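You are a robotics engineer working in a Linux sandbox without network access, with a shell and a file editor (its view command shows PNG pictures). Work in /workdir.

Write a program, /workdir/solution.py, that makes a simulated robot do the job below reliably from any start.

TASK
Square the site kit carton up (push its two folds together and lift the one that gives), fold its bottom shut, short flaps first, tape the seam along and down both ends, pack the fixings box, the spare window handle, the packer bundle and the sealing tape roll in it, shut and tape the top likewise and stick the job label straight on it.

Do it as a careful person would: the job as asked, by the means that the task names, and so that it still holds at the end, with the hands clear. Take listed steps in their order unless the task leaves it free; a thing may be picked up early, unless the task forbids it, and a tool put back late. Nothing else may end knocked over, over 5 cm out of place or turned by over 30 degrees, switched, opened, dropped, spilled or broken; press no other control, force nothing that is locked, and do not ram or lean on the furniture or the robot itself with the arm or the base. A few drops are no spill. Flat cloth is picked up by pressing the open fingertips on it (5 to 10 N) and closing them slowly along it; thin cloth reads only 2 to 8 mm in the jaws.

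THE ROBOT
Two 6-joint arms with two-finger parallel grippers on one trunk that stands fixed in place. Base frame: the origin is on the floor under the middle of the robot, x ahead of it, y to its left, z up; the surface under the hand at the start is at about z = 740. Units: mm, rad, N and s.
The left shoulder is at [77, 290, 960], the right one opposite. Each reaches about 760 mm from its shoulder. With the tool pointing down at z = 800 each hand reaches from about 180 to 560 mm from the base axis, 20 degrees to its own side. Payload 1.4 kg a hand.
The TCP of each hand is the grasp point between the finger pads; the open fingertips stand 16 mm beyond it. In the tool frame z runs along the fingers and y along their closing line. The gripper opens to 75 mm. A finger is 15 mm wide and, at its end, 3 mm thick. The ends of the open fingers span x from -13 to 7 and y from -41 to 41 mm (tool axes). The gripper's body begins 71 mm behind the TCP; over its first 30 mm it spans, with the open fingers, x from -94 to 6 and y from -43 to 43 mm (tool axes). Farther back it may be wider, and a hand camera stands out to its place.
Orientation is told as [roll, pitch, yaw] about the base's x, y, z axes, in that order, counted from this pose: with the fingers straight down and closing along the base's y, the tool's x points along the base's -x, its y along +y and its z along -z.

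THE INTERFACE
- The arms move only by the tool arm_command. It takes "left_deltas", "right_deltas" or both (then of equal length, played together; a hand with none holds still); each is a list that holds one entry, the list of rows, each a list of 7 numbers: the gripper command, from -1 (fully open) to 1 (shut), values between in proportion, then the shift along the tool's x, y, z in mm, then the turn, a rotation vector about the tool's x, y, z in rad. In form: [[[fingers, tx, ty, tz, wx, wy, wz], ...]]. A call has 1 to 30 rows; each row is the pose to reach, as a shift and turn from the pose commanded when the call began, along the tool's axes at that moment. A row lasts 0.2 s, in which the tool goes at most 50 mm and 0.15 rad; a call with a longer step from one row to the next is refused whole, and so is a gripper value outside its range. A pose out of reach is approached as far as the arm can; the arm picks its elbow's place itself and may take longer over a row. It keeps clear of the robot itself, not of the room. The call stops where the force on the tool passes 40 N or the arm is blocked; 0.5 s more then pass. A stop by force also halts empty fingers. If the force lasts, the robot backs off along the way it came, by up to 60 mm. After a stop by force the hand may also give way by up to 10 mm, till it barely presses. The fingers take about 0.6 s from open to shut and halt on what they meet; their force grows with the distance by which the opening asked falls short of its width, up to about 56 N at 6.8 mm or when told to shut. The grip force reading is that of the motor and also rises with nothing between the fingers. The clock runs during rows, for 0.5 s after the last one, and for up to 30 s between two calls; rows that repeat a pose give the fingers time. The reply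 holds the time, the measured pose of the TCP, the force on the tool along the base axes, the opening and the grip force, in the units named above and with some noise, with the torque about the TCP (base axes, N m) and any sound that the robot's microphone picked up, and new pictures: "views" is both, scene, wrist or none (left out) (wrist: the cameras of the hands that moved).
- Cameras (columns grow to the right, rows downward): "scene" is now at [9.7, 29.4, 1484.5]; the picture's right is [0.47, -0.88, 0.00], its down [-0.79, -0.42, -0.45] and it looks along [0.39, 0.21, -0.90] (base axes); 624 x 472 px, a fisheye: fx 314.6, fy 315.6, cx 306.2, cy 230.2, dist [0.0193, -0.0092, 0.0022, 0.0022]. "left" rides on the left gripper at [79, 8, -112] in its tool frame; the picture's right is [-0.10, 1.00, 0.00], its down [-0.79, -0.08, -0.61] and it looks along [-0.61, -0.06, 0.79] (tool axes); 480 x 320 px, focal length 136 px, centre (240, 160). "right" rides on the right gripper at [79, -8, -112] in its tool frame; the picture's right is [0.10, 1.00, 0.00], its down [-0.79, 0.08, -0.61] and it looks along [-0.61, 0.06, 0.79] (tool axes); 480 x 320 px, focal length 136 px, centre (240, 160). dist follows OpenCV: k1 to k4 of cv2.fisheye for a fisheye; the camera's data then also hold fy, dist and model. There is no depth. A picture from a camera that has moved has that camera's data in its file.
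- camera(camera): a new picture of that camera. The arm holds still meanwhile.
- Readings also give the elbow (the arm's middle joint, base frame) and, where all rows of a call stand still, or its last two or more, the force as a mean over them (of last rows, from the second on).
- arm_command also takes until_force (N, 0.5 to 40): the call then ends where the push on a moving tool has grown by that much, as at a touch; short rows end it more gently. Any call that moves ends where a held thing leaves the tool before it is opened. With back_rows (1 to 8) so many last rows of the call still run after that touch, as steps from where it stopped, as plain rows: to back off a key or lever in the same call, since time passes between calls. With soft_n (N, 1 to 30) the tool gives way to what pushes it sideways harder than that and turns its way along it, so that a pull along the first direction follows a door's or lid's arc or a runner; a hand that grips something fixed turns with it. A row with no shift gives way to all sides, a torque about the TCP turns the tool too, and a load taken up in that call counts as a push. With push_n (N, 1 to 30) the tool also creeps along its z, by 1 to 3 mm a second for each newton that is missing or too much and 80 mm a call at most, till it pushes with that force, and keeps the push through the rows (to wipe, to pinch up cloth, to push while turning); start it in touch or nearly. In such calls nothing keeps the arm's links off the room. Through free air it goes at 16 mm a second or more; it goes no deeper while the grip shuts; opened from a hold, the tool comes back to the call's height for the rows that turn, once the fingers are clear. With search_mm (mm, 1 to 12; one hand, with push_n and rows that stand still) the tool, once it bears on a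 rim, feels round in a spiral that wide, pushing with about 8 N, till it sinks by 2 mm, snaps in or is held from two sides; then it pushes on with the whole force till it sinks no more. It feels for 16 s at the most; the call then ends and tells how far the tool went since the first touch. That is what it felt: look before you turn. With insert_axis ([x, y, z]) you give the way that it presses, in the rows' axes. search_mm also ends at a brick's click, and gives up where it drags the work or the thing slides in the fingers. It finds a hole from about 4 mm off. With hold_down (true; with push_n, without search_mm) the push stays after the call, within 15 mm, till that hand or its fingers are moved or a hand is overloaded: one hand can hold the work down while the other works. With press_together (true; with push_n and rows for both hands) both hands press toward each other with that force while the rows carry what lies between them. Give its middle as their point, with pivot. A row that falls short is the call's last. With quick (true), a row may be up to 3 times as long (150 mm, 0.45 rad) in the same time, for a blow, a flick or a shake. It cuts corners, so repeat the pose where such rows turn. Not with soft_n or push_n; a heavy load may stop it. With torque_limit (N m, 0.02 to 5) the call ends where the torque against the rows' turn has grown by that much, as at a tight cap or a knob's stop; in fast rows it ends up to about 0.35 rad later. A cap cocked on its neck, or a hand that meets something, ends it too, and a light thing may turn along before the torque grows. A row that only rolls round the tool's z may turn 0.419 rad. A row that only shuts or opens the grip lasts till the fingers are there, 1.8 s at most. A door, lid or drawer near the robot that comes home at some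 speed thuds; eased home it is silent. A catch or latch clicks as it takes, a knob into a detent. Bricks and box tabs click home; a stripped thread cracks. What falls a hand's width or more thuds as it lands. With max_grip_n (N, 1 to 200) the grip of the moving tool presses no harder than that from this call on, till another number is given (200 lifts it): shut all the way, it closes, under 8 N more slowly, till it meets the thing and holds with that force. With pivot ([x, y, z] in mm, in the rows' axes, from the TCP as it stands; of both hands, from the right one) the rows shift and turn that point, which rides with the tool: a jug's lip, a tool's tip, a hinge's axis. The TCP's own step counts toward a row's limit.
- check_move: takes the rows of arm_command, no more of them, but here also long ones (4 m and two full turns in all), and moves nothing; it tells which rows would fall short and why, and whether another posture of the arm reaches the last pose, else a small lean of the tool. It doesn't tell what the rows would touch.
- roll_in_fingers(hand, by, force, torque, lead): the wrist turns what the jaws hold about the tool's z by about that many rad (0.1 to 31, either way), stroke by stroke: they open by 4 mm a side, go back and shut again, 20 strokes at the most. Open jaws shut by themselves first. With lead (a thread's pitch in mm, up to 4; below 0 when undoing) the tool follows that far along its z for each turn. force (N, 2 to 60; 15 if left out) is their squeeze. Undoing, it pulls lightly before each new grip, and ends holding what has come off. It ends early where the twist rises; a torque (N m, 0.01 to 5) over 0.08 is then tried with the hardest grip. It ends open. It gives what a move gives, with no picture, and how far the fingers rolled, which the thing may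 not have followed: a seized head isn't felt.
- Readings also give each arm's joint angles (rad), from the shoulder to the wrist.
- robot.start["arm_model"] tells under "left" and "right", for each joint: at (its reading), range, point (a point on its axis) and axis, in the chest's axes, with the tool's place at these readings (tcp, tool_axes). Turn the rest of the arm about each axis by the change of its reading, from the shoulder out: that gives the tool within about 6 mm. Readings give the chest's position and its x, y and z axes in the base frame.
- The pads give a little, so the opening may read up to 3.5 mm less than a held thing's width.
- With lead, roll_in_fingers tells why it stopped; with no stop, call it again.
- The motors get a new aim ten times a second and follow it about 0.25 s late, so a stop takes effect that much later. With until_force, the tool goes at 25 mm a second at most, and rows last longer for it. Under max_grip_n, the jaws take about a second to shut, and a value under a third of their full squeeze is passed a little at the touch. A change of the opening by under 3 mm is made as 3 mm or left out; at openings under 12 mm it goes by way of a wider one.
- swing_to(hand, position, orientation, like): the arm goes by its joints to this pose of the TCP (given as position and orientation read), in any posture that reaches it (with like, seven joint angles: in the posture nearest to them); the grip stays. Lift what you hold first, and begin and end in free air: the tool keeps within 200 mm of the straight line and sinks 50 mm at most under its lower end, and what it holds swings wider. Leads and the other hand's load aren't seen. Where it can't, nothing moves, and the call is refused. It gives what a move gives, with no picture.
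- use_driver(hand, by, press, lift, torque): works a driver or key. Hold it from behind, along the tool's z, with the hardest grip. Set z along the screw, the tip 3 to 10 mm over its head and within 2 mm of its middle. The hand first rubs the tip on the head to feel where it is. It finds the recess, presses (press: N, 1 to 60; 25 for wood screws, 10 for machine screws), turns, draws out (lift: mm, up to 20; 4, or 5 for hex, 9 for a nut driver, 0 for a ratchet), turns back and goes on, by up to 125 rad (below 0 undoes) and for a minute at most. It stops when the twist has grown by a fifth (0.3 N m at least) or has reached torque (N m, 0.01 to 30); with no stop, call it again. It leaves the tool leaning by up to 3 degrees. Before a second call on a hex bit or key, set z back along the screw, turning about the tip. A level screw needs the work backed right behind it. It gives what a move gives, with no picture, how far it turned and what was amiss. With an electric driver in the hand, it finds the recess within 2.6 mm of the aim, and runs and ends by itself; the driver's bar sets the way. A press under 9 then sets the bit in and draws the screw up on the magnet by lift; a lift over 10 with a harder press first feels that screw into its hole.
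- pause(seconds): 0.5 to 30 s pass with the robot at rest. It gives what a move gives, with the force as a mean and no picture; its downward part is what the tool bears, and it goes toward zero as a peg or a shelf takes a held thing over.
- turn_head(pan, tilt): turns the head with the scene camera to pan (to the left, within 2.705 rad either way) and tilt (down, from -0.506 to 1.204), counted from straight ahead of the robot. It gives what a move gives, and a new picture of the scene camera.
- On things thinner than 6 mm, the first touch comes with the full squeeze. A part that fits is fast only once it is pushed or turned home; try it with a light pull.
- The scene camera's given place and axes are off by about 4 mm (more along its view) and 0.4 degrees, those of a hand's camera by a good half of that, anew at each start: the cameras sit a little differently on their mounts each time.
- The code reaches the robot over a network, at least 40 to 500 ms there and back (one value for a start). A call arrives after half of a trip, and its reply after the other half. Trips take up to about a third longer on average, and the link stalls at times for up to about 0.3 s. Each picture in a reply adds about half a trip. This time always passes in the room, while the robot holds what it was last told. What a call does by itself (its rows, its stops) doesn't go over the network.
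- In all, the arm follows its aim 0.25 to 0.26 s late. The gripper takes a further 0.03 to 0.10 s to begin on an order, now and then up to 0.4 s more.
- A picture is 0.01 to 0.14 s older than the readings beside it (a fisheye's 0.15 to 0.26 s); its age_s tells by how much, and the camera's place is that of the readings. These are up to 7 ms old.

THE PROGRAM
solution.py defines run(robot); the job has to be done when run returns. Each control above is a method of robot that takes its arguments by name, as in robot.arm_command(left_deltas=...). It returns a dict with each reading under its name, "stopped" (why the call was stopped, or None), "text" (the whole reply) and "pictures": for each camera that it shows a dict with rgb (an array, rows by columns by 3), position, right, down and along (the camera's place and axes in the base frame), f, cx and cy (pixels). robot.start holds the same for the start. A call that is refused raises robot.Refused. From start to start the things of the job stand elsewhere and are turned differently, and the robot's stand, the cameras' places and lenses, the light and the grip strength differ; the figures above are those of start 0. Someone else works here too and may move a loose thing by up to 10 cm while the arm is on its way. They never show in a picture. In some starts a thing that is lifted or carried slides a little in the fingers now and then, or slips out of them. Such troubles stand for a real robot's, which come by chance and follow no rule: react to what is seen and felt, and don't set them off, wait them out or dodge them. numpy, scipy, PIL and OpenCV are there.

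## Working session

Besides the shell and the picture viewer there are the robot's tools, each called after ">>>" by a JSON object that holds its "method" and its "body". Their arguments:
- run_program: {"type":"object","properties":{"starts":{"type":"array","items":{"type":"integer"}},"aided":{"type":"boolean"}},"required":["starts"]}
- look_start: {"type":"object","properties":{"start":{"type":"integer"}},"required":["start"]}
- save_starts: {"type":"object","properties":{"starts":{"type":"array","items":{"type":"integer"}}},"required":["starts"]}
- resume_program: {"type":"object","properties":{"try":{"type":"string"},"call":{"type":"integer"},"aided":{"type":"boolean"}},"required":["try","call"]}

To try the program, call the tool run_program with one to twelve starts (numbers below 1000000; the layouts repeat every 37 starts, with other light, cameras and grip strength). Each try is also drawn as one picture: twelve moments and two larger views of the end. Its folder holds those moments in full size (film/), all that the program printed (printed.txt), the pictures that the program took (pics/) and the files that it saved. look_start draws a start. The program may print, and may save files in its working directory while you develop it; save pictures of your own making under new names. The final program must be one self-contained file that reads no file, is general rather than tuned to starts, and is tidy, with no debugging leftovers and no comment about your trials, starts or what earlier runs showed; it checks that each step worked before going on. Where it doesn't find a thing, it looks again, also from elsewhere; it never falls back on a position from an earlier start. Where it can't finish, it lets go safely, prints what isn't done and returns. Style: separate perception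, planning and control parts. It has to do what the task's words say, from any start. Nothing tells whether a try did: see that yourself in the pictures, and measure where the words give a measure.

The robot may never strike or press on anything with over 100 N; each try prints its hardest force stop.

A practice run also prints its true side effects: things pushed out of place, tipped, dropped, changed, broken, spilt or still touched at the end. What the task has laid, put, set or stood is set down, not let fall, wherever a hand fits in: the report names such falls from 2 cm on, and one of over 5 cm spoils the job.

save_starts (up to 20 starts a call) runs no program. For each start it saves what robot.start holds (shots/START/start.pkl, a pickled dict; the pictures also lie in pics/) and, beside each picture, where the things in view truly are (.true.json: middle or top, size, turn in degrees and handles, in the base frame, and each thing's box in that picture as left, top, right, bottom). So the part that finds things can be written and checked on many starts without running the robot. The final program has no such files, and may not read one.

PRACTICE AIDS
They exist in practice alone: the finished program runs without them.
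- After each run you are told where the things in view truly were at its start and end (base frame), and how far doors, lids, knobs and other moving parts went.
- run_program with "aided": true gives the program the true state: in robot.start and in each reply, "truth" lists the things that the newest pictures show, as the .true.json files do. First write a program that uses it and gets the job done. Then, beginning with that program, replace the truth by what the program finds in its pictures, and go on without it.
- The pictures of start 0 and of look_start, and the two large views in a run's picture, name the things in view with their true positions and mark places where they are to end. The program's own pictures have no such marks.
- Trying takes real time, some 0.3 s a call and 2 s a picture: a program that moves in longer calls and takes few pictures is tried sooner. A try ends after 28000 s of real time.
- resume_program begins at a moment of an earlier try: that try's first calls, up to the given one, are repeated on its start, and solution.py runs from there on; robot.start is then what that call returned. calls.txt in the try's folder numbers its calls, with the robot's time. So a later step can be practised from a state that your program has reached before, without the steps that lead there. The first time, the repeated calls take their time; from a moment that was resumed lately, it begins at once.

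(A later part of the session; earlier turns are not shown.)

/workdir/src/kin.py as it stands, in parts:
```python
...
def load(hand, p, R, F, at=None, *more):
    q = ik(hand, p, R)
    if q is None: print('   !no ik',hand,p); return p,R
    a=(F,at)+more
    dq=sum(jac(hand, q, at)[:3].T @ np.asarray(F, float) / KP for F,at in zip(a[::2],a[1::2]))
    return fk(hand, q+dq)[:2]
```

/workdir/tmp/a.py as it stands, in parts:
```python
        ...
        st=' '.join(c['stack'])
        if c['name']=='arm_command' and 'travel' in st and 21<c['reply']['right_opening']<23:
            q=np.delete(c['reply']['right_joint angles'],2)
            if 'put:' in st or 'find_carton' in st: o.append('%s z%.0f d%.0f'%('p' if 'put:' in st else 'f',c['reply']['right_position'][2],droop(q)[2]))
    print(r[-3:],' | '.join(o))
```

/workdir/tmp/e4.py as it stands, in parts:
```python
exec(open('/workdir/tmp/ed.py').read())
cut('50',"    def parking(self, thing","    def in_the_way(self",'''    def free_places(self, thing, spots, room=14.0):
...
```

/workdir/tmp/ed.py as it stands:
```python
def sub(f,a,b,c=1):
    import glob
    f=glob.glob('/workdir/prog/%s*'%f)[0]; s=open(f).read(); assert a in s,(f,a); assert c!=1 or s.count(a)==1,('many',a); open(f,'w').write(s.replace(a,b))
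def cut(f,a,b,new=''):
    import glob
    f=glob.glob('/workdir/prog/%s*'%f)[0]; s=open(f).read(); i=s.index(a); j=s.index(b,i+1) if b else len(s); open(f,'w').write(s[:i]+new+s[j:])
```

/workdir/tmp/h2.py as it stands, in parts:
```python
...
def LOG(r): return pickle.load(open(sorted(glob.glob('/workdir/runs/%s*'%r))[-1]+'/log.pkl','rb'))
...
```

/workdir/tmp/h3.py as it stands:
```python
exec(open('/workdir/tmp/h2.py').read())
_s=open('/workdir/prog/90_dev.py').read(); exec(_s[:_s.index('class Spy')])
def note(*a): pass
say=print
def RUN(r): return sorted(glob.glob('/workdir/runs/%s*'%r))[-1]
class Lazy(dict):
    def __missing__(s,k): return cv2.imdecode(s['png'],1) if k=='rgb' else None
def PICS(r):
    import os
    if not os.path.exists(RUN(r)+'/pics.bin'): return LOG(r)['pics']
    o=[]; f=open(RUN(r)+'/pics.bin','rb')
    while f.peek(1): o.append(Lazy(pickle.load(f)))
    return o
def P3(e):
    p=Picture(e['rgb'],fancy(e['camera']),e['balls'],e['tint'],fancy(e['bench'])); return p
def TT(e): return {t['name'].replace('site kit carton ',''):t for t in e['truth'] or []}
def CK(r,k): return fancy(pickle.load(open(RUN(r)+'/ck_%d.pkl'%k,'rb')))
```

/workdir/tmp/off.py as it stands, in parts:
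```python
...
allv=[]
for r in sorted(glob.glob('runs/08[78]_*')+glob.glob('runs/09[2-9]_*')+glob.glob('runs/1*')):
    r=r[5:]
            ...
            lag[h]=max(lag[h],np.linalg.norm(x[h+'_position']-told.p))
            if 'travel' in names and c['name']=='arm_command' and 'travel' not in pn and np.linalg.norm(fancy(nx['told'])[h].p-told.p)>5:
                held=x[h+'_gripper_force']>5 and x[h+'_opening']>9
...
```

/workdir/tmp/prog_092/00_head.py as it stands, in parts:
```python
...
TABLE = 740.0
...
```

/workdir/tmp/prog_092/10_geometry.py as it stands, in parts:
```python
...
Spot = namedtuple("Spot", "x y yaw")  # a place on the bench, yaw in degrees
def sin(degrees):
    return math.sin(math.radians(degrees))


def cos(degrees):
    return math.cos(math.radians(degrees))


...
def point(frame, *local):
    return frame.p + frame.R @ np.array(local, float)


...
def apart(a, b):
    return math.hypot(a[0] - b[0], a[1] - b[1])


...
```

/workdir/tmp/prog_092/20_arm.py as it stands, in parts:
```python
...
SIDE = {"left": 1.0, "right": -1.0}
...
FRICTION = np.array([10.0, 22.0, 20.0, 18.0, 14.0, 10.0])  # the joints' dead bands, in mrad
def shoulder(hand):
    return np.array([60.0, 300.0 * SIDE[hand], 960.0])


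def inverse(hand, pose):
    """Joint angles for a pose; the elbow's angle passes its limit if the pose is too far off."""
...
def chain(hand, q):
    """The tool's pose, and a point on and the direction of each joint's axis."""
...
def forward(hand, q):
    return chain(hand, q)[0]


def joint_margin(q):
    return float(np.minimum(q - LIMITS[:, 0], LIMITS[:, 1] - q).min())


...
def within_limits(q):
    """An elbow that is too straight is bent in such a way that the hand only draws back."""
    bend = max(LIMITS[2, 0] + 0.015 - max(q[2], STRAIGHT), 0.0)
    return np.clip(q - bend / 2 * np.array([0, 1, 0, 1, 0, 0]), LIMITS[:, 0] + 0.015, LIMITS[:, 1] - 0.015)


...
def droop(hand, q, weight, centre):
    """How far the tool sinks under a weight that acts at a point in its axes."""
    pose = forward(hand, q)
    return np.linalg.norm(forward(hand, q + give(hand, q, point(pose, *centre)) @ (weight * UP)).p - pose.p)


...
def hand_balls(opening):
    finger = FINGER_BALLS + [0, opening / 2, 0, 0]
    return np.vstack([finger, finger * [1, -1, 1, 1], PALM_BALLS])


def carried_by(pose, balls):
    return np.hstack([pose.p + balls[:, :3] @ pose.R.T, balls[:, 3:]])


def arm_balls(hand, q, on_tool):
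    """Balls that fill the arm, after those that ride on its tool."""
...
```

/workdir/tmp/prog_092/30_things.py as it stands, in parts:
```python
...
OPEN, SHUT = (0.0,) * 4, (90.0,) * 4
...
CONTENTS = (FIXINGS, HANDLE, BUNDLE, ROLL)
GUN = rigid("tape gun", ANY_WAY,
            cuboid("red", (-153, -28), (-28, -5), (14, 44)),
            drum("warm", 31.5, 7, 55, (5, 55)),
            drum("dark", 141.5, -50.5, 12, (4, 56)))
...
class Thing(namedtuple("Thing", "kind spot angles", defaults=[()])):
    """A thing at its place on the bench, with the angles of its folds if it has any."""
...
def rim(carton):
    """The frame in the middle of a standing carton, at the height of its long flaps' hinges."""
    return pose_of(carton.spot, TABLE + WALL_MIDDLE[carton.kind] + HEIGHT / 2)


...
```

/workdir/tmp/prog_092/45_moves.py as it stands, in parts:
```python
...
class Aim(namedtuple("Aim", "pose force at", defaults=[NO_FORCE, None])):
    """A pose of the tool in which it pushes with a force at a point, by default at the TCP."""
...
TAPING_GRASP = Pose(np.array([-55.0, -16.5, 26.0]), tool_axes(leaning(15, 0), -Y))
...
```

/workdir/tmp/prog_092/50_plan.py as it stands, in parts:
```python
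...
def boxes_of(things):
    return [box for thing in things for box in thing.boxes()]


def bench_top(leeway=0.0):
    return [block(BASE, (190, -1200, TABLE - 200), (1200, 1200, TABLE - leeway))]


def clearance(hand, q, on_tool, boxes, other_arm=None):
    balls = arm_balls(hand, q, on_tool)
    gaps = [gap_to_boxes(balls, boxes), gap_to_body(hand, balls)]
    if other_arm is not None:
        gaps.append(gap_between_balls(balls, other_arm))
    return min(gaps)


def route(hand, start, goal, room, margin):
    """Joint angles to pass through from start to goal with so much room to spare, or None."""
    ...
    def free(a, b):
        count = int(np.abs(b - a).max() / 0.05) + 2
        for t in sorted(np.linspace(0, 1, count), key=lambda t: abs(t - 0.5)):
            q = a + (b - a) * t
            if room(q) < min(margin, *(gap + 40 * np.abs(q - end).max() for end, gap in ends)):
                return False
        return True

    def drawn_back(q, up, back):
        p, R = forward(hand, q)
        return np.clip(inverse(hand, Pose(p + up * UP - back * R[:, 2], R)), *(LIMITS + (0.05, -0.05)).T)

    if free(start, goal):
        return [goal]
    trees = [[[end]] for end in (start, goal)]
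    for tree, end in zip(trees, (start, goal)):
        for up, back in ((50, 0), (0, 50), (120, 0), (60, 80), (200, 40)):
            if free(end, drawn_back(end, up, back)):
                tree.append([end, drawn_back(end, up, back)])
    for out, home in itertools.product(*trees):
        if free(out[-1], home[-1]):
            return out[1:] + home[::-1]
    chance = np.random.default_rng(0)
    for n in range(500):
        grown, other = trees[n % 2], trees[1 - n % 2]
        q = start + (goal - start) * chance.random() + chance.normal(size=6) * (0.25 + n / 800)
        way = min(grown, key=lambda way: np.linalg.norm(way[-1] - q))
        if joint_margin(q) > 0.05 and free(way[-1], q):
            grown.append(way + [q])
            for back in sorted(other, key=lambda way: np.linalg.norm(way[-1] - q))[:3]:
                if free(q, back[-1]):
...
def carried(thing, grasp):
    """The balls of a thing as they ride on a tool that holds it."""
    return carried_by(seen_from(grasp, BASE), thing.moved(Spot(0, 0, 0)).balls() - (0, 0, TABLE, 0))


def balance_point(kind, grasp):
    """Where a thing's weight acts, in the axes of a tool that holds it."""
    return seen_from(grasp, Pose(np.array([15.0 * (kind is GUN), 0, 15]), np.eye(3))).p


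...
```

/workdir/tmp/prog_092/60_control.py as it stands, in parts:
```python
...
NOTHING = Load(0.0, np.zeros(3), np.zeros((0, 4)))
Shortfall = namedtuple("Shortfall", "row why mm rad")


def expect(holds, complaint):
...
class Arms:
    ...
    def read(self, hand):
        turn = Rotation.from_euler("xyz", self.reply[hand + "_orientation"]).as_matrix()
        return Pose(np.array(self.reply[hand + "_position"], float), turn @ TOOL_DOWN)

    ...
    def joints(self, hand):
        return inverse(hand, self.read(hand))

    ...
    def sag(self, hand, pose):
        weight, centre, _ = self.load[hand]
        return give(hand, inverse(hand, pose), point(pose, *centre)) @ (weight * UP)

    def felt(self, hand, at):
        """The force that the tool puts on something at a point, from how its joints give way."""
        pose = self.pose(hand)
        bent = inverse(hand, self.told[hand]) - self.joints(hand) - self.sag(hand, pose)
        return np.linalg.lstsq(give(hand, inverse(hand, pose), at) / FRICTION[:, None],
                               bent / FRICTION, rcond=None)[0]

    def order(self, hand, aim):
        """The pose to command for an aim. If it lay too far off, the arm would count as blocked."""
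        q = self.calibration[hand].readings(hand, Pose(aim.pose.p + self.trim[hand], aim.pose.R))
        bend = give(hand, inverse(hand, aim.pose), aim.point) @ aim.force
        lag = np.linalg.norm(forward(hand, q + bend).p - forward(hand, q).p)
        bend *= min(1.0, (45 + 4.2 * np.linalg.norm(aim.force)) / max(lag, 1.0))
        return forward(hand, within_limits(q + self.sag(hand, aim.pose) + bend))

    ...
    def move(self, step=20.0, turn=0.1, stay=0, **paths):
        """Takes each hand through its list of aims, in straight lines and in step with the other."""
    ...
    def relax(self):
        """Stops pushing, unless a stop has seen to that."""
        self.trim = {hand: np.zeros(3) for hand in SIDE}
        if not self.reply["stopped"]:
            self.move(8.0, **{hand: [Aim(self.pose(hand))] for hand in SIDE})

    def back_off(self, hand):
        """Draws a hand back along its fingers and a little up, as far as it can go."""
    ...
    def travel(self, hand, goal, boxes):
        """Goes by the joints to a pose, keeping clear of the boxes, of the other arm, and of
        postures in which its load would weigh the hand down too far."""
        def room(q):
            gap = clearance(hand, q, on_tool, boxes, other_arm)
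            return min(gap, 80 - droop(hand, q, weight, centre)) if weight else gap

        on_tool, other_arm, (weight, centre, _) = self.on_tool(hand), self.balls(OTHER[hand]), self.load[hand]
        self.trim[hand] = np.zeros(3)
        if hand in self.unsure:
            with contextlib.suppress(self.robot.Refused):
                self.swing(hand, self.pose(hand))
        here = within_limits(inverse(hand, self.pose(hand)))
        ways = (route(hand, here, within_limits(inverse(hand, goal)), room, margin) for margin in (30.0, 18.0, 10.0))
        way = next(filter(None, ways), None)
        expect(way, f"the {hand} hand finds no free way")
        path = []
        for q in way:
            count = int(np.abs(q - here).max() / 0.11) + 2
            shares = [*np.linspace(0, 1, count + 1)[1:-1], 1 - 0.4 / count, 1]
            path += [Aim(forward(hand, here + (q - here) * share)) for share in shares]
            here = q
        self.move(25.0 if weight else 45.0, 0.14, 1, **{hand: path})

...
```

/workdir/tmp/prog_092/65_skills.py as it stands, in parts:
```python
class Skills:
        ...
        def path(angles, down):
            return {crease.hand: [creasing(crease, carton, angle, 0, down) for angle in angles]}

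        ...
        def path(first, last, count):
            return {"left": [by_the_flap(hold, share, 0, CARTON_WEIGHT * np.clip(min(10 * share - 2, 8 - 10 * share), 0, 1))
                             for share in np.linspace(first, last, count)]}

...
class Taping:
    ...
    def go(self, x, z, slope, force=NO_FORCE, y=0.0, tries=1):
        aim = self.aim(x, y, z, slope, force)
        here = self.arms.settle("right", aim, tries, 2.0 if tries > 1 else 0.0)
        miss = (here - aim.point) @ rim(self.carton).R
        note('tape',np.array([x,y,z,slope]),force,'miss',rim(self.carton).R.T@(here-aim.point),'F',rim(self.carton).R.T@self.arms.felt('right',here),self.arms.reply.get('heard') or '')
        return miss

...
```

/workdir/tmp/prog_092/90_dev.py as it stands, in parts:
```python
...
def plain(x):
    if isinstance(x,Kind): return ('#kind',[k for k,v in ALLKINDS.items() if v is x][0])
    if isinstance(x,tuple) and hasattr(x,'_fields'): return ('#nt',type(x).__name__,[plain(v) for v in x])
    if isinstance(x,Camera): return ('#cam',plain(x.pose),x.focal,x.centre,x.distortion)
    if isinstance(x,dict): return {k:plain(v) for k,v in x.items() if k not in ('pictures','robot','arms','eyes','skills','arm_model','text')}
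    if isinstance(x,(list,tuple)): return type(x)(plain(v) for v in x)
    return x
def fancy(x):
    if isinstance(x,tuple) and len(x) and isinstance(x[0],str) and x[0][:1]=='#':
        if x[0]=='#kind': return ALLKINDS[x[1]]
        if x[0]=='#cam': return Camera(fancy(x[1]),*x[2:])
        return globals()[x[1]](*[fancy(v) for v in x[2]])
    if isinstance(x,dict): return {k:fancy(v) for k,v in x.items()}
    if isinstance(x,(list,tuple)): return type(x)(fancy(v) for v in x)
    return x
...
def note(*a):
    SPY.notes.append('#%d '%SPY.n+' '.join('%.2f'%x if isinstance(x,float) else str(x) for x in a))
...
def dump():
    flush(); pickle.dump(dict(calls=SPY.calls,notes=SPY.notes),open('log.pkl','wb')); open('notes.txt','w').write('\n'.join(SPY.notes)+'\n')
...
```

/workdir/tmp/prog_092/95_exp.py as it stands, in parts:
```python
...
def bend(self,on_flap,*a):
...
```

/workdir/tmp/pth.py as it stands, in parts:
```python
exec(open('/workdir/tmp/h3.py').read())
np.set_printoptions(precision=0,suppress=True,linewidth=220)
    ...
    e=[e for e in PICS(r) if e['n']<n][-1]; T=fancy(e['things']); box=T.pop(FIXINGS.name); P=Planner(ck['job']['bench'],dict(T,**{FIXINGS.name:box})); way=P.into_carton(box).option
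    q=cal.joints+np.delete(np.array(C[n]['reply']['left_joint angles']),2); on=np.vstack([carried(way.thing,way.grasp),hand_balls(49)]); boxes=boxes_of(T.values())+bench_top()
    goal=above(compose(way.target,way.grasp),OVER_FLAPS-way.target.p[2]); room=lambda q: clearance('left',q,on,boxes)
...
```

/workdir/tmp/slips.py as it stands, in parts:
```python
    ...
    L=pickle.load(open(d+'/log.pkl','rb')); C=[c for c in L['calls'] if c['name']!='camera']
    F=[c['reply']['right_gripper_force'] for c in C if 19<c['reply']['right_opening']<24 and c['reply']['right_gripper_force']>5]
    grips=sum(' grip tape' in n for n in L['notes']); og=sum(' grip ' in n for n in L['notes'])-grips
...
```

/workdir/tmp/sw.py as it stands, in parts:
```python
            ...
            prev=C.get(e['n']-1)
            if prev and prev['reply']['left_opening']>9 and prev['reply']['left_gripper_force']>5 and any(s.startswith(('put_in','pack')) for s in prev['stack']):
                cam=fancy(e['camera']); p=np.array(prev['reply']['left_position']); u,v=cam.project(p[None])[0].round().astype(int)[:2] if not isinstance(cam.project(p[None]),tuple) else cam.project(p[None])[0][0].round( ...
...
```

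```bash
cd /workdir; sed -n 100,363p prog/45_moves.py
```

```text
CARTON_WEIGHT, SQUEEZE = 2.0, 8.5
SWEEP = 60.0  # how far the tools pitch along with a carton that swings


def clamping(hand, pivot, half, pitch, squeeze=0.0, bear=0.0):
    s = SIDE[hand]
    return touching(pivot, s * half * Y, (cos(pitch), -0.85 * s, -sin(pitch)), Y, (0, -s * squeeze, bear))


def pivot_on_its_way(hold, share):
    top = hold.end.p[2] + hold.lift
    pivot = blend(hold.start, hold.end, np.interp(share, (0.1 if hold.sweep else 0.14, 0.75), (0, 1)))
    pivot.p[2] = np.interp(share, (0, 0.5 if hold.sweep else 0.15, 0.75, 1),
                           (hold.start.p[2], top, top, hold.end.p[2]))
    return pivot


def swinging(hand, hold, share, squeeze=0.0):
    """The aim at a share of the way from lifting the carton to setting it down."""
    pitch = hold.pitches[hand] + np.interp(share, (0.1, 0.7), (0, hold.sweep))
    return clamping(hand, pivot_on_its_way(hold, share), hold.half, pitch, squeeze,
                    np.interp(share, (0, 0.1, 0.9, 1), (0, 1, 1, -1)) * CARTON_WEIGHT / 2 * (squeeze > 0))


def carton_on_its_way(carton, hold, share):
    """The box that the carton fills at a share of the way, with either kind of hold."""
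    if isinstance(hold, FlapHold):
        middle = tipped_by_the_flap(hold, share)[0]
        return Box(middle.p, middle.R, np.array([TO_END, TO_SIDE, TO_FLAP_EDGES]))
    box, (p, R) = carton.boxes()[0], pivot_on_its_way(hold, share)
    swung = Pose(p, R @ about_y(min(180 * share, 90) if hold.sweep else 0))
    return Box(*compose(swung, seen_from(hold.start, Pose(box.centre, box.axes))), box.half)


def beside(hand, hold, at_end=False):
    """A fingertip's width from the carton, before the hold or after it."""
    return clamping(hand, hold[at_end], hold.half + 28, hold.pitches[hand] + at_end * hold.sweep)


def pivot_in(thing, place, turn=0.0):
    return compose(thing.frame, Pose(np.array(place, float), about_z(turn)))


BALANCE = 12.0  # from the walls' middle towards the open flaps, once the bottom is shut


def tipping_on_end(carton, spot):
    return Hold(pivot_in(carton, (-70, 0, TO_FLAP_EDGES - BALANCE)),
                pivot_in(Thing(ON_END, spot), (-BALANCE, 0, TO_END + 70)),
                TO_SIDE, 41.0, SWEEP)


def tipping_upright(carton, spot):
    lever = BALANCE + 32
    return Hold(pivot_in(carton, (-lever, 0, TO_END)), pose_of(spot, TABLE + TO_SHUT_FACE + lever),
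                TO_SIDE, 68.0, SWEEP)


def carrying(carton, spot, by_ends=False, lift=10.0):
    """The upright carton, which may be packed, is slid."""
    place = (-BALANCE, 0, TO_END + 30) if carton.kind is ON_END else (0, 0, WALL_MIDDLE[carton.kind] + 25)
    turn = 90 if by_ends else 0
    return Hold(pivot_in(carton, place, turn), pivot_in(carton.moved(spot), place, turn),
                TO_END if by_ends else TO_SIDE, 0.0 if carton.kind is UPRIGHT else lift)


# Folding the flaps, both of a pair at once so that the pushes cancel out.

OVERBEND = {UPSIDE_DOWN: 150.0, UPRIGHT: 142.0}  # the short flaps spring back by two fifths of this


def on_short_flap(hand, carton, angle, push=0.0, gap=0.0):
    """The open tube stands across, so that the pads' ends can push: they don't slide, which
    would let it skew. Later the left hand has the near flap, the right hand the far one."""
    end, share = -SIDE[hand] * X, min(angle / 135, 1)
    along, face = flap_axes(end, angle)
    place = (LENGTH / 2 * end + (SHORT_HINGE - HEIGHT / 2) * UP + (CARD + 1.5 + gap) * face
             + (np.interp(angle, (45, 120), (58, 47)) - gap * np.interp(angle, (40, 90), (0, 0.8))) * along)
    if carton.kind is UPSIDE_DOWN:
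        tilt = np.interp(angle, (0, 60, 150), (38, 30, 12))
        return touching(rim(carton), place - 28 * Y, leaning(SIDE[hand] * tilt, 5), -X, -push * face)
    if hand == "left":
        return touching(rim(carton), place, leaning(40 - 23 * share, 0), Y, -push * face,
                        (-9, 0, 16))
    return touching(rim(carton), place + 22 * min(2 * share, 1) * Y, leaning(-10 * share, 35 - 11 * share),
                    heading(180 + 45 * share), -push * face)


# A long flap's new crease is stiff and then gives way suddenly, so that the carton would slide
# off between two pushes. Each is first broken by a hand that pinches the flap and bears down.

Crease = namedtuple("Crease", "hand side turn")
CREASED, CREASE_REST, LONG_FLAP_REST = 48.0, 22.0, 53.0


def creasing(crease, carton, angle, back=0.0, down=0.0):
    along, face = flap_axes(crease.side * Y, angle)
    place = crease.side * WIDTH / 2 * Y + CARD / 2 * face + (FLAP - 20 + back) * along
    aim = touching(rim(carton), place, sin(crease.turn) * X - cos(crease.turn) * along,
                   crease.side * face, contact=np.zeros(3))
    return Aim(aim.pose, -down * UP, rim(carton).p)


def on_long_flap(hand, carton, angle, push=0.0, gap=0.0):
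    side = SIDE[hand] * Y
    along, face = flap_axes(side, angle)
    place = WIDTH / 2 * side - 10 * X + (CARD + 1.5 + gap) * face + np.interp(angle, (30, 90), (58, 55)) * along
    return touching(rim(carton), place, leaning(20, -SIDE[hand] * 35), Y, -push * face)


def astride_seam(carton, up=0.0, down=0.0):
    """The left hand's open fingertips, one on each long flap."""
    return touching(rim(carton), (0, 0, CARD + up), leaning(45, 0), Y, -down * UP, (5, 0, 16))


def beside_seam(carton, up=0.0, down=0.0):
    return touching(rim(carton), (0, 52, CARD + up), leaning(10, -50), Y, -down * UP)


# Taping: the gun's roller runs up the far end, along the seam and down the near end.

ROLLER, ROLLER_RADIUS = np.array([141.5, -50.5, 29.0]), 12.0
TAPING_GRASP = Pose(np.array([-55.0, -16.5, 26.0]), tool_axes(leaning(15, 0), -Y))


def with_roller(carton, place, slope, force=NO_FORCE):
    """The roller's middle at a place in the rim's frame, the handle at a slope above the seam."""
    nose = np.array([cos(slope), 0, -sin(slope)])
    gun = np.array([nose, cross(-Y, nose), -Y]).T
    tool = compose(Pose(np.array(place, float) - gun @ ROLLER, gun), TAPING_GRASP)
    return Aim(compose(rim(carton), tool), rim(carton).R @ force, point(rim(carton), *place))


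def seam_slope(x):
    return float(np.interp(x, (-55, 78), (43, 84)))


# Picking things up. For each: its width, where it may be gripped along it, the middle of its
# section there, how far the fingertips stay above its base, how far the jaws may lean, the hardest
# grip that it takes, and its weight.

Grip = namedtuple("Grip", "width xs y z above lean force weight")
GRIPS = {FIXINGS: Grip(50.0, (0, -18, 18, -36, 36), 0.0, 16.0, 7.0, 16.0, 20.0, 1.5),
         HANDLE: Grip(13.0, (18, 36, 52), -7.0, 9.0, 3.0, 24.0, 45.0, 1.5),
         BUNDLE: Grip(29.0, (0, -18, 18, -34, 34), 0.0, 12.0, 7.0, 18.0, 25.0, 0.6),
         ROLL: Grip(54.0, (0,), 0.0, 10.0, 6.0, 0.0, 18.0, 0.4),
         GUN: Grip(23.0, (-62,), -16.5, 29.0, 10.0, 45.0, 200.0, 5.3)}
HOVER = 60.0


def lean_of(pose):
    """The sine of the angle between the jaws' closing line and the level."""
    return abs(pose.R[2, 1])


def is_slid(kind, grasp):
    """The gun would swing in a leaning grip, so then it stays on the bench."""
    return kind is GUN and lean_of(grasp) > 0.1


def jaws_for(kind, grasp):
    return min(GRIPS[kind].width + 22 + 30 * lean_of(grasp), WIDE_OPEN)


def above(pose, height):
    """Over a pose. Low down, leaning jaws back off so that what lies between them stays clear.
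    High up, a tool that points straight down is pitched out to spare the wrist."""
    if height <= HOVER:
        way = UP - pose.R[2, 1] * pose.R[:, 1]
        return Pose(pose.p + height * way / way[2], pose.R)
    pitch = np.interp(height, (HOVER, 150), (0, 16)) if abs(pose.R[2, 0]) < 0.1 else 0
    return Pose(pose.p + height * UP, pose.R @ about_y(-pitch))


@functools.cache
def grasps(kind, loose=False):
    """Poses of the tool in a thing's frame, the most upright and central first. Loose ones
    reach farther, but the thing may shift as the jaws close."""
    grip, found = GRIPS[kind], []
    tilts = (0, -15, 15, -30, 30, -45, 45, -60, 60) if loose else (0, -9, 9, -18, 18, -28, 28, -40, 40)
    leans = np.linspace(-grip.lean, grip.lean, 2 * math.ceil(grip.lean / 12) + 1) if loose else (0,)
    for tilt, lean in sorted(itertools.product(tilts, leans), key=lambda pair: abs(pair[0]) + 3 * abs(pair[1])):
        for x, turn in itertools.product(grip.xs, (0, 180)):
            R = about_x(lean) @ about_y(tilt) @ about_z(turn) @ TOOL_DOWN
            tips = np.array([(edge, side * (grip.width / 2 + 5), 16) for edge in (-13, 7) for side in (-1, 1)])
            z = grip.above - (tips @ R[2]).min()
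            found.append(Pose(np.array([x, grip.y - (z - grip.z) * sin(lean) / cos(lean), z]), R))
    other_parts = Thing(kind, Spot(0, 0, 0)).boxes()[1:] if kind is GUN else []
    return [grasp for grasp in found
            if gap_to_boxes(carried_by(raised(grasp, TABLE), hand_balls(45.0)), other_parts) > -7]


# What lies in the carton has to stay below or between the swings of the short flaps. For each
# thing: places along the carton, the place across it, the height above its floor, and the step
# across that takes it away from what it is likeliest to catch on.

FLOOR = 2 * CARD + 0.5
Berth = namedtuple("Berth", "xs across height aside")
BERTHS = {FIXINGS: Berth((0,), -32, 0, 3), HANDLE: Berth((-25, -16), 22, 0, 5),
          BUNDLE: Berth((40, 46), 46, 0, -3), ROLL: Berth((0, 8, -8), -22, 32, 4)}


def berths(carton, kind):
    """Frames for setting a thing down, tipped so that the gripper leans away from the flap."""
    xs, across, height, _ = BERTHS[kind]
    return [compose(carton.frame, Pose(np.array([x, across, FLOOR + height + GRIPS[kind].width / 2 * sin(lean)]),
                                       about_x(math.copysign(lean, across))))
            for lean in ((0,) if kind is HANDLE else (8, 12, 16)) for x in xs]


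# Dragging: shut fingertips press on a thing, pitched away from the shoulder, and slide it.

Press = namedtuple("Press", "hand place pitch roll")


def pressing_on(press, spot, up=0.0, down=0.0):
    place = point(pose_of(spot), *press.place) + up * UP
    out = heading(bearing(place - shoulder(press.hand)))
    return touching(BASE, place, sin(press.pitch) * out - cos(press.pitch) * UP, press.roll * out, -down * UP)


def press_places(thing, spot):
    """Where hands may press on a thing: both on the lying carton, so that it can be turned."""
    if thing.kind is GUN:
        return [{hand: (31.5, 7, 55)} for hand in ("right", "left")]
    if thing.kind is not LYING:
        grip, top = GRIPS[thing.kind], max(points[:, 2].max() for _, points in thing.kind.build())
        return [{hand: (x, grip.y, top)} for hand in SIDE for x in grip.xs]
    if not is_flat(thing):
        middle = np.mean(folds(thing.angles[0])[1::2], axis=0) + CARD * UP
        return [{hand: middle - SIDE[hand] * half * X for hand in SIDE} for half in (85, 65)]
    yaw, middle = (thing.spot.yaw + spot.yaw) / 2, np.array([WIDTH / 2, 0, 2 * CARD])
    return [{hand: np.clip(middle + SIDE[hand] * half * heading(90 - yaw + skew) - nearer * heading(-yaw),
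                           (-95, -105, 0), (245, 105, 9)) for hand in SIDE}
            for half, nearer, skew in ((125, 0, 0), (150, 20, 0), (165, 40, 10), (165, 40, 25), (125, 40, -20))]


# Labelling: one hand pinches the label's free end and lays it, the other presses it on.

Pinch = namedtuple("Pinch", "hand turn roll place")
LABEL_PEEL = ((0, 0, 10), (0, 16, 10), (7, 46, 10), (7, 96, 10))  # along, up, tilt
LABEL_LAY = ((9, 80, 5), (9, 45, 5), (6, 30, 12), (2, 16, 20), (0, 8, 26))


def label_frame(feeder):
    return pose_of(feeder.spot, TABLE + FEEDER_HEIGHT)


# On either long flap, half way along it, and either way round, in the rim's frame.
LABEL_PLACES = [Pose(np.array([0, y, CARD]), about_z(yaw)) for y in (33, -33) for yaw in (0, 180)]


def pinching(pinch, frame, x, up, tilt, back=0.0):
    """The jaws above and below the free end of a label that would lie in that frame."""
    along = cos(tilt) * heading(pinch.turn) - sin(tilt) * UP
    place = np.array([x - LABEL_LENGTH / 2 - 4, -22 * sin(pinch.turn), up]) - back * along
    return touching(frame, place, along, pinch.roll * UP, contact=np.zeros(3))


def on_label(hand, carton, label, x, up=0.0, down=0.0):
    place = rim(carton).R.T @ (point(label, x, 0, up) - rim(carton).p)
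    return touching(rim(carton), place, leaning(8, -35 * SIDE[hand]), Y, -down * UP)
```

```bash
cd /workdir; cat prog/90_dev.py; cat prog/95_exp.py; cat build.sh
```

```text
import pickle, traceback, time
np.set_printoptions(precision=1, suppress=True, linewidth=170)
ALLKINDS={k:v for k,v in list(globals().items()) if isinstance(v,Kind)}
def plain(x):
    if isinstance(x,Kind): return ('#kind',[k for k,v in ALLKINDS.items() if v is x][0])
    if isinstance(x,tuple) and hasattr(x,'_fields'): return ('#nt',type(x).__name__,[plain(v) for v in x])
    if isinstance(x,Camera): return ('#cam',plain(x.pose),x.focal,x.centre,x.distortion)
    if isinstance(x,dict): return {k:plain(v) for k,v in x.items() if k not in ('pictures','robot','arms','eyes','skills','arm_model','text')}
    if isinstance(x,(list,tuple)): return type(x)(plain(v) for v in x)
    return x
def fancy(x):
    if isinstance(x,tuple) and len(x) and isinstance(x[0],str) and x[0][:1]=='#':
        if x[0]=='#kind': return ALLKINDS[x[1]]
        if x[0]=='#cam': return Camera(fancy(x[1]),*x[2:])
        return globals()[x[1]](*[fancy(v) for v in x[2]])
    if isinstance(x,dict): return {k:fancy(v) for k,v in x.items()}
    if isinstance(x,(list,tuple)): return type(x)(fancy(v) for v in x)
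    return x
class Spy:
    def __init__(s,robot): s.r=robot; s.start=robot.start; s.Refused=robot.Refused; s.n=0; s.T={}; s.calls=[]; s.pics=[]; s.notes=[]; s.job=None; s.raw=None
    def __getattr__(s,name):
        def call(**k):
            r=getattr(s.r,name)(**k); s.n+=1; s.raw=r
            for t in r.get('truth') or []: s.T[t['name'].replace('site kit carton ','')]=t
            if 'left_position' in r:
                import sys; f=sys._getframe(1); st=[]
                while f: st.append('%s:%d'%(f.f_code.co_name,f.f_lineno)); f=f.f_back
                s.calls.append(dict(told=s.job and plain(dict(s.job.arms.told)),n=s.n,name=name,stack=st[:8],reply=plain({a:b for a,b in r.items() if a!='truth'})))
            return r
        return call
SPY=None
def note(*a):
    SPY.notes.append('#%d '%SPY.n+' '.join('%.2f'%x if isinstance(x,float) else str(x) for x in a))
def say(*a): note(*a); print(SPY.notes[-1])
_take=Eyes.take
def take(self,name):
    p,g=_take(self,name); j=SPY.job
    flush()
    SPY.pics.append(dict(n=SPY.n,cam=name,png=cv2.imencode('.png',np.asarray(SPY.raw['pictures'][name]['rgb'],np.uint8),[cv2.IMWRITE_PNG_COMPRESSION,1])[1],picture=p,given=plain(g),things=plain(j.things),bench=plain(j.bench),truth=SPY.raw.get('truth'),step=SPY.step,q={h:self.arms.joints(h) for h in SIDE},read=plain({h:self.arms.read(h) for h in SIDE}),cal=plain(self.arms.calibration)))
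    return p,g
Eyes.take=take
def state(job): return plain(dict(job=vars(job),A=vars(job.arms),E=vars(job.eyes),n=SPY.n,T=SPY.T))
def flush():
    while SPY.pics:
        e=SPY.pics.pop()
        with open('pics.bin','ab') as f: pickle.dump(dict(e,picture=None,camera=plain(e['picture'].camera),balls=e['picture'].arms,tint=e['picture'].tint),f)
def dump():
    flush(); pickle.dump(dict(calls=SPY.calls,notes=SPY.notes),open('log.pkl','wb')); open('notes.txt','w').write('\n'.join(SPY.notes)+'\n')
def run(robot):
    global SPY
    SPY=Spy(robot); job=SPY.job=Job(SPY); at=None; SPY.step=''
    if RESUME:
        d=fancy(pickle.loads(RESUME)); vars(job).update(d['job']); vars(job.arms).update(d['A']); vars(job.eyes).update(d['E']); SPY.n=d['n']; SPY.T=d['T']; at=d['at']; job.eyes.bench=job.bench
    try:
        for k,(name,step) in enumerate(dev_steps(job)):
            if at is not None and k<=at: continue
            SPY.step=name; t0=time.process_time(); job.attempt(step,TRIES); note('== %d %s'%(k,name),'cpu',time.process_time()-t0,'clock',job.arms.reply['clock'])
            try: pickle.dump(dict(state(job),at=k),open('ck_%d.pkl'%k,'wb'))
            except Exception as e: say('no checkpoint',repr(e))
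            if STOP is not None and k>=STOP: break
        say('ended after',k,name)
    except Exception as e:
        say('FAILED in',k,name,repr(e)); note(traceback.format_exc()); print(traceback.format_exc().splitlines()[-3])
    finally: dump()
TRIES=3
def dev_steps(job): return job.steps()
_follow=Skills.follow
def follow(self,paths,step=6.0,stay=0):
    n=max(len(p) for p in paths.values())
    if SPY.step not in FILM or n<7 or n>15: return _follow(self,paths,step,stay)
    for k in range(0,n,2):
        m=_follow(self,{h:p[min(k,len(p)-1):k+2] for h,p in paths.items()},step,stay if k>=n-2 else 0)
        SPY.job.eyes.take('scene')
    return m
Skills.follow=follow
FILM=[]
_go=Taping.go
def go(self,*a,**k):
    r=_go(self,*a,**k)
    SPY.k=SPY.k+1 if 'k' in vars(SPY) else 1
    if SNAP and SPY.k%SNAP==0: SPY.job.eyes.take('scene')
    return r
Taping.go=go
SNAP=6

_bend=Skills.bend_flaps
def bend(self,on_flap,*a):
    f=self.follow; k=[0]
    def fo(*a,**kw):
        r=f(*a,**kw); k[0]+=1
        if BSNAP and k[0]%BSNAP==0: SPY.job.eyes.take('scene')
        return r
    self.follow=fo
    try: return _bend(self,on_flap,*a)
    finally: del self.follow
Skills.bend_flaps=bend
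BSNAP=3
#!/bin/sh
# build.sh final | build.sh dev [STOP [RUN CK]]
if [ "$1" = final ]; then cat prog/[0-8]*.py > solution.py; exit; fi
python3 - "$@" <<'P' > tmp/res.py
import sys,glob,pickle
print('STOP=%s'%(sys.argv[2] if len(sys.argv)>2 else None))
if len(sys.argv)>4:
    r=sorted(glob.glob('runs/%s*'%sys.argv[3]))[-1]; b=open(r+'/ck_%s.pkl'%sys.argv[4],'rb').read()
    print('RESUME=%r'%b); print(r,'call',pickle.loads(b)['n'],file=sys.stderr)
else: print('RESUME=None')
P
cat prog/[0-9]*.py tmp/res.py > solution.py; python3 -m py_compile solution.py
```

```bash
cd /workdir; cat > tmp/trav.py <<'E'
# collect travels with the gun held
exec(open('/workdir/tmp/h3.py').read())
import os
out=[]
for d in sorted(glob.glob('runs/08[78]_*')+glob.glob('runs/09[2-9]_*')):
    r=d[5:]
    if not os.path.exists(d+'/pics.bin'): continue
    C=[c for c in LOG(r)['calls'] if c['name']!='camera']; P=[(e['n'],e['things'],e['cal']) for e in PICS(r)]
    k=0
    while k<len(C)-1:
        c=C[k]; nm=[s.split(':')[0] for s in c['stack']]
        p=C[k-1]['reply']
        if 'travel' in nm and c['name']=='arm_command' and p['right_gripper_force']>5 and 19<p['right_opening']<24 and np.linalg.norm(np.subtract(c['reply']['right_position'],p['right_position']))>20:
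            j=k
            while C[j+1]['stack']==c['stack'] : j+=1
            e=[x for x in P if x[0]<c['n']][-1]; cal=fancy(e[2]); T=fancy(e[1]); T.pop('tape gun',None)
            q=lambda x,h: cal[h].joints+np.delete(np.array(x[h+'_joint angles']),2)
            if not C[j]['reply']['stopped']:
                out.append(dict(r=r,n=c['n'],who=nm[nm.index('travel')+1:nm.index('travel')+3],a=q(p,'right'),b=q(C[j]['reply'],'right'),left=q(p,'left'),lo=p['left_opening'],T=plain(T),dt=C[j]['reply']['clock']-p['clock']))
            k=j
        k+=1
pickle.dump(out,open('tmp/trav.pkl','wb')); print(len(out))
import collections
D=collections.defaultdict(list)
for o in out: D[tuple(o['who'])].append(o['dt'])
for k,v in D.items(): print(k,len(v),np.percentile(v,[10,50,90,100]).round(1))
E
python3 tmp/trav.py
```

```text
180
('put', 'move_thing') 48 [2.2 3.  4.  4.4]
('find_carton', 'run_the_gun_over') 68 [10.  11.3 12.4 15.8]
('put', 'withdraw') 64 [12.9 15.4 17.1 20.3]
```

```bash
cd /workdir; cat > tmp/trav2.py <<'E'
exec(open('/workdir/tmp/h3.py').read())
import time,collections
np.set_printoptions(precision=0,suppress=True,linewidth=220)
O=pickle.load(open('tmp/trav.pkl','rb'))
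gun=Thing(GUN,Spot(0,0,0)); G=carried(gun,TAPING_GRASP); on=np.vstack([G,hand_balls(22)]); cen=balance_point(GUN,TAPING_GRASP)
def setup(o):
    boxes=boxes_of(fancy(o['T']).values())+bench_top(); other=arm_balls('left',o['left'],hand_balls(max(o['lo'],0)))
    return lambda q: min(clearance('right',q,on,boxes,other),80-droop('right',q,5.3,cen))
def describe(a,w):
    Q=[a+(b-a)*t for a,b in zip([a]+w,w) for t in np.linspace(0,1,12)]
    P=np.array([forward('right',q).p for q in Q]); low=[(carried_by(forward('right',q),G)[:,2]-G[:,3]).min()-TABLE for q in Q]
    mid=np.array([point(forward('right',q),*cen) for q in Q])
    return P[:,2].max(),max(low),np.linalg.norm(np.diff(P,axis=0),axis=1).sum(),(mid[:,0]).min()
if __name__=='__main__':
  D=collections.defaultdict(list)
  for o in O[::int(sys.argv[1])]:
    if o['who'][1]=='move_thing': continue
    room=setup(o); t=time.process_time(); a=within_limits(o['a'])
    for m in (30,18,10):
        w=route('right',a,within_limits(o['b']),room,m)
        if w: break
    D[o['who'][0]].append((*describe(a,w),len(w),m,time.process_time()-t))
  for k,v in D.items():
    print(k,len(v),'zmax lowmax length xmin n margin cpu'); print(np.percentile(np.array(v),[0,10,50,90,100],axis=0))
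E
OMP_NUM_THREADS=1 python3 tmp/trav2.py 2
```

```text
Traceback (most recent call last):
  File "/workdir/tmp/trav2.py", line 22, in <module>
    D[o['who'][0]].append((*describe(a,w),len(w),m,time.process_time()-t))
                            ~~~~~~~~^^^^^
  File "/workdir/tmp/trav2.py", line 10, in describe
    Q=[a+(b-a)*t for a,b in zip([a]+w,w) for t in np.linspace(0,1,12)]
                                ~~~^~
TypeError: can only concatenate list (not "NoneType") to list
```

```bash
cd /workdir; sed -i 's/^    D\[o\[.who.\]\[0\]\].append/    if not w: print("none",o["r"],o["n"],room(a),room(o["b"])); continue\n&/' tmp/trav2.py; OMP_NUM_THREADS=1 python3 tmp/trav2.py 2
```

```text
none 092_start526 535 -18.064323844536744 51.727613923019774
put 24 zmax lowmax length xmin n margin cpu
[[1072.  129.  520.   48.    1.   30.    0.]
 [1082.  169.  911.  157.    1.   30.    0.]
 [1139.  242. 1189.  203.    3.   30.    0.]
 [1348.  473. 1995.  376.    7.   30.    0.]
 [1464.  632. 2707.  477.    8.   30.    1.]]
find_carton 40 zmax lowmax length xmin n margin cpu
[[1071.  120.  394.  365.    1.   30.    0.]
 [1073.  122.  487.  382.    1.   30.    0.]
 [1143.  193.  558.  429.    1.   30.    0.]
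 [1149.  199.  620.  467.    1.   30.    0.]
 [1209.  282.  792.  506.    2.   30.    0.]]
```

```bash
cd /workdir; cp -r prog tmp/prog_092b; cat > tmp/e1.py <<'E'
exec(open('/workdir/tmp/ed.py').read())
sub('50','''    if free(start, goal):
        return [goal]
''','''    def tightened(way):
        for _ in range(40):
            shares = np.sort(chance.uniform(0, len(way) - 1, 2))
            (first, a), (last, b) = ((int(t), way[int(t)] + (way[int(t) + 1] - way[int(t)]) * (t % 1)) for t in shares)
            if first < last and free(a, b):
                way = way[:first + 1] + [a, b] + way[last + 1:]
        kept = [way[0]]
        for q, after in itertools.pairwise(way[1:]):
            kept += [] if free(kept[-1], after) else [q]
        return kept[1:] + [goal]

    if free(start, goal):
        return [goal]
''')
sub('50','''                    return out[1:] + home[::-1]
    return None''','''                    return tightened(out + home[::-1])
    return None''')
E
python3 tmp/e1.py; cat tmp/h2.py | head -20; OMP_NUM_THREADS=1 python3 tmp/trav2.py 1
```

```text
import pickle, sys, glob, json, time
from PIL import Image
for f in sorted(glob.glob('/workdir/prog/[0-8]*.py')): exec(compile(open(f).read(),f,'exec'))
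np.set_printoptions(precision=2, suppress=True, linewidth=160)
def LOG(r): return pickle.load(open(sorted(glob.glob('/workdir/runs/%s*'%r))[-1]+'/log.pkl','rb'))
def save(ims,cols,name='/workdir/tmp/m.png'):
    H=max(i.shape[0] for i in ims); W=max(i.shape[1] for i in ims); ims=[np.pad(i,((0,H-i.shape[0]),(0,W-i.shape[1]),(0,0))) for i in ims]
    while len(ims)%cols: ims.append(ims[0]*0)
    Image.fromarray(np.vstack([np.hstack(ims[i:i+cols]) for i in range(0,len(ims),cols)])).save(name)
def text(im,s,y=12): cv2.putText(im,s,(2,y),0,.42,(255,0,255),1); return im
def rect(pic,c,yaw,z,w,h,mm=0.5,cam=None,grid=20):
    cam=cam or Camera.of(pic); u,v=np.meshgrid(np.arange(-w/2,w/2,mm),-np.arange(-h/2,h/2,mm))
    P=np.array([c[0],c[1],z])+u[...,None]*heading(yaw)+v[...,None]*heading(yaw+90); uv=cam.project(P).astype(np.float32)
    im=cv2.remap(pic['rgb'],uv[...,0],uv[...,1],cv2.INTER_CUBIC)
    if grid:
        for x in np.arange(-400,401,grid):
            for y in np.arange(-400,401,grid): cv2.circle(im,(int((x+w/2)/mm),int((h/2-y)/mm)),1 if x or y else 2,(0,0,255),-1)
    return im
def TR(e): return {t['name'].replace('site kit carton ',''):t for t in e['truth']}
def balls_of(last):
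none 092_start526 535 -18.064323844536744 51.727613923019774
find_carton 68 zmax lowmax length xmin n margin cpu
[[1071.  120.  394.  364.    1.   30.    0.]
 [1074.  123.  489.  376.    1.   30.    0.]
 [1143.  194.  558.  428.    1.   30.    0.]
 [1149.  199.  783.  466.    1.   30.    0.]
 [1220.  300.  846.  506.    2.   30.    0.]]
put 63 zmax lowmax length xmin n margin cpu
[[1051.  126.  506.  132.    1.   18.    0.]
 [1082.  173.  965.  173.    2.   30.    0.]
 [1156.  229. 1122.  205.    3.   30.    0.]
 [1253.  325. 1258.  254.    4.   30.    1.]
 [1487.  623. 1352.  477.    5.   30.    1.]]
```

```bash
cd /workdir; cat > tmp/trav3.py <<'E'
exec(open('/workdir/tmp/trav2.py').read().split("if __name__")[0])
def wrist_out(q):
    pose,pts,_=chain('right',q); out=np.array([math.cos(q[0]),math.sin(q[0]),0]); return (pts[4]-shoulder('right'))@out
o0=[o for o in O if o['who'][1]=='withdraw']
print('wrist out at ends',np.percentile([wrist_out(o['a']) for o in o0],[0,5,50]),np.percentile([wrist_out(o['b']) for o in O],[0,5,50]), wrist_out(np.array([2.02,-1.51,2.92,0.34,2.57,-0.5])))
for ceil in (1180,1250):
  D=[]; bad=0
  for o in o0:
    r0=setup(o); t=time.process_time(); a=within_limits(o['a'])
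    room=lambda q: min(r0(q),wrist_out(q)-60,ceil+30-forward('right',q).p[2])
    for m in (30,18,10):
        w=route('right',a,within_limits(o['b']),room,m)
        if w: break
    if not w: bad+=1; continue
    D.append((*describe(a,w),len(w),m,time.process_time()-t))
  print(ceil,'bad',bad,'zmax lowmax length xmin n margin cpu'); print(np.percentile(np.array(D),[0,10,50,90,100],axis=0))
E
OMP_NUM_THREADS=1 python3 tmp/trav3.py
```

```text
wrist out at ends [ 35.  57. 135.] [ 15. 327. 475.] 61.53597338442207
1180 bad 1 zmax lowmax length xmin n margin cpu
[[1024.   73.  506.  132.    1.   18.    0.]
 [1073.  144.  909.  169.    2.   18.    0.]
 [1123.  215. 1075.  212.    3.   30.    0.]
 [1170.  244. 1240.  254.    4.   30.    1.]
 [1487.  623. 1316.  477.    6.   30.    1.]]
1250 bad 1 zmax lowmax length xmin n margin cpu
[[1051.  126.  506.  132.    1.   18.    0.]
 [1079.  167.  943.  169.    2.   18.    0.]
 [1145.  223. 1111.  210.    3.   30.    0.]
 [1184.  263. 1241.  254.    4.   30.    1.]
 [1487.  623. 1316.  477.    6.   30.    1.]]
```

```bash
cd /workdir; grep -n "def apart" -A4 prog/10_geometry.py; cat > tmp/e2.py <<'E'
exec(open('/workdir/tmp/ed.py').read())
sub('20','''def joint_margin(q):''','''def wrist_reach(hand, q):
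    """How far the wrist is from the shoulder's upright axis, at which the arm would flip round."""
    return apart(chain(hand, q)[1][4], shoulder(hand))


def joint_margin(q):''')
cut('60','    def felt(self, hand, at):','    def order(','''    def bend(self, hand):
        """How far each joint is from where it is told to be, beyond its sag, in dead bands."""
        return (inverse(hand, self.told[hand]) - self.joints(hand) - self.sag(hand, self.pose(hand))) * 1000 / FRICTION

''')
sub('60','''        if not self.reply["stopped"]:
            self.move(8.0, **{hand: [Aim(self.pose(hand))] for hand in SIDE})
''','''        if not self.reply["stopped"]:
            with contextlib.suppress(Trouble):
                self.move(8.0, **{hand: [Aim(self.pose(hand))] for hand in SIDE})
''')
sub('60','''        """Goes by the joints to a pose, keeping clear of the boxes, of the other arm, and of
        postures in which its load would weigh the hand down too far."""
        def room(q):
            gap = clearance(hand, q, on_tool, boxes, other_arm)
            return min(gap, 80 - droop(hand, q, weight, centre)) if weight else gap
''','''        """Goes by the joints to a pose, keeping clear of the boxes and of the other arm. A load is
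        kept low, and out of postures in which it would weigh the hand down too far."""
        def room(q):
            gap = min(clearance(hand, q, on_tool, boxes, other_arm), wrist_reach(hand, q) - 60)
            return min(gap, 80 - droop(hand, q, weight, centre), CEILING - forward(hand, q).p[2]) if weight else gap
''')
sub('60','''        if hand in self.unsure:
''','''        if hand in self.unsure or np.abs(self.bend(hand)).max() > 3.5:
            note('resync',hand,self.bend(hand))
''')
sub('60','''Shortfall = namedtuple("Shortfall", "row why mm rad")
''','''Shortfall = namedtuple("Shortfall", "row why mm rad")
CEILING = TABLE + 470
''')
sub('65',''','F',rim(self.carton).R.T@self.arms.felt('right',here),''',''',''')
E
python3 tmp/e2.py; grep -n "felt" prog/*.py
cat > tmp/trav4.py <<'E'
exec(open('/workdir/tmp/trav2.py').read().split("if __name__")[0])
o=[o for o in O if o['r']=='092_start549' and o['who'][1]=='withdraw'][0]
e=[e for e in PICS('092_start549')][-1]; T=fancy(e['things']); T.pop('tape gun',None); T['carton']=T['carton']._replace(angles=SHUT); o=dict(o,T=plain(T))
r0=setup(o); room=lambda q: min(r0(q),wrist_reach('right',q)-60,CEILING-forward('right',q).p[2])
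for a in (np.array([2.02,-1.51,2.92,0.34,2.57,-0.5]),np.array([1.62,-1.25,3.05,-0.08,2.18,-0.59])):
    a=within_limits(a+fancy(e['cal'])['right'].joints)
    for m in (30,18,10):
        w=route('right',a,within_limits(o['b']),room,m)
        if w: break
    print(room(a),m,w and (describe(a,w),len(w),min(wrist_reach('right',x+(y-x)*t) for x,y in zip([a]+w,w) for t in np.linspace(0,1,20))))
E
OMP_NUM_THREADS=1 python3 tmp/trav4.py
```

```text
110:def apart(a, b):
111-    return math.hypot(a[0] - b[0], a[1] - b[1])
112-
113-
114-def near(a, b, distance, turn):
prog/65_skills.py:263:    """Runs the gun's roller over a carton. Where its faces are is felt with the gun itself."""
prog/65_skills.py:289:        note('felt',way,error)
-18.303391582684128 30 ((np.float64(1080.1511486685868), np.float64(166.76480972364857), np.float64(825.5405083832987), np.float64(195.48847618135483)), 3, 64.27581212422734)
-15.15856269995632 30 ((np.float64(1040.0786988181187), np.float64(185.47460275773722), np.float64(828.0613643874319), np.float64(219.54738126337267)), 2, 93.09654944701822)
```

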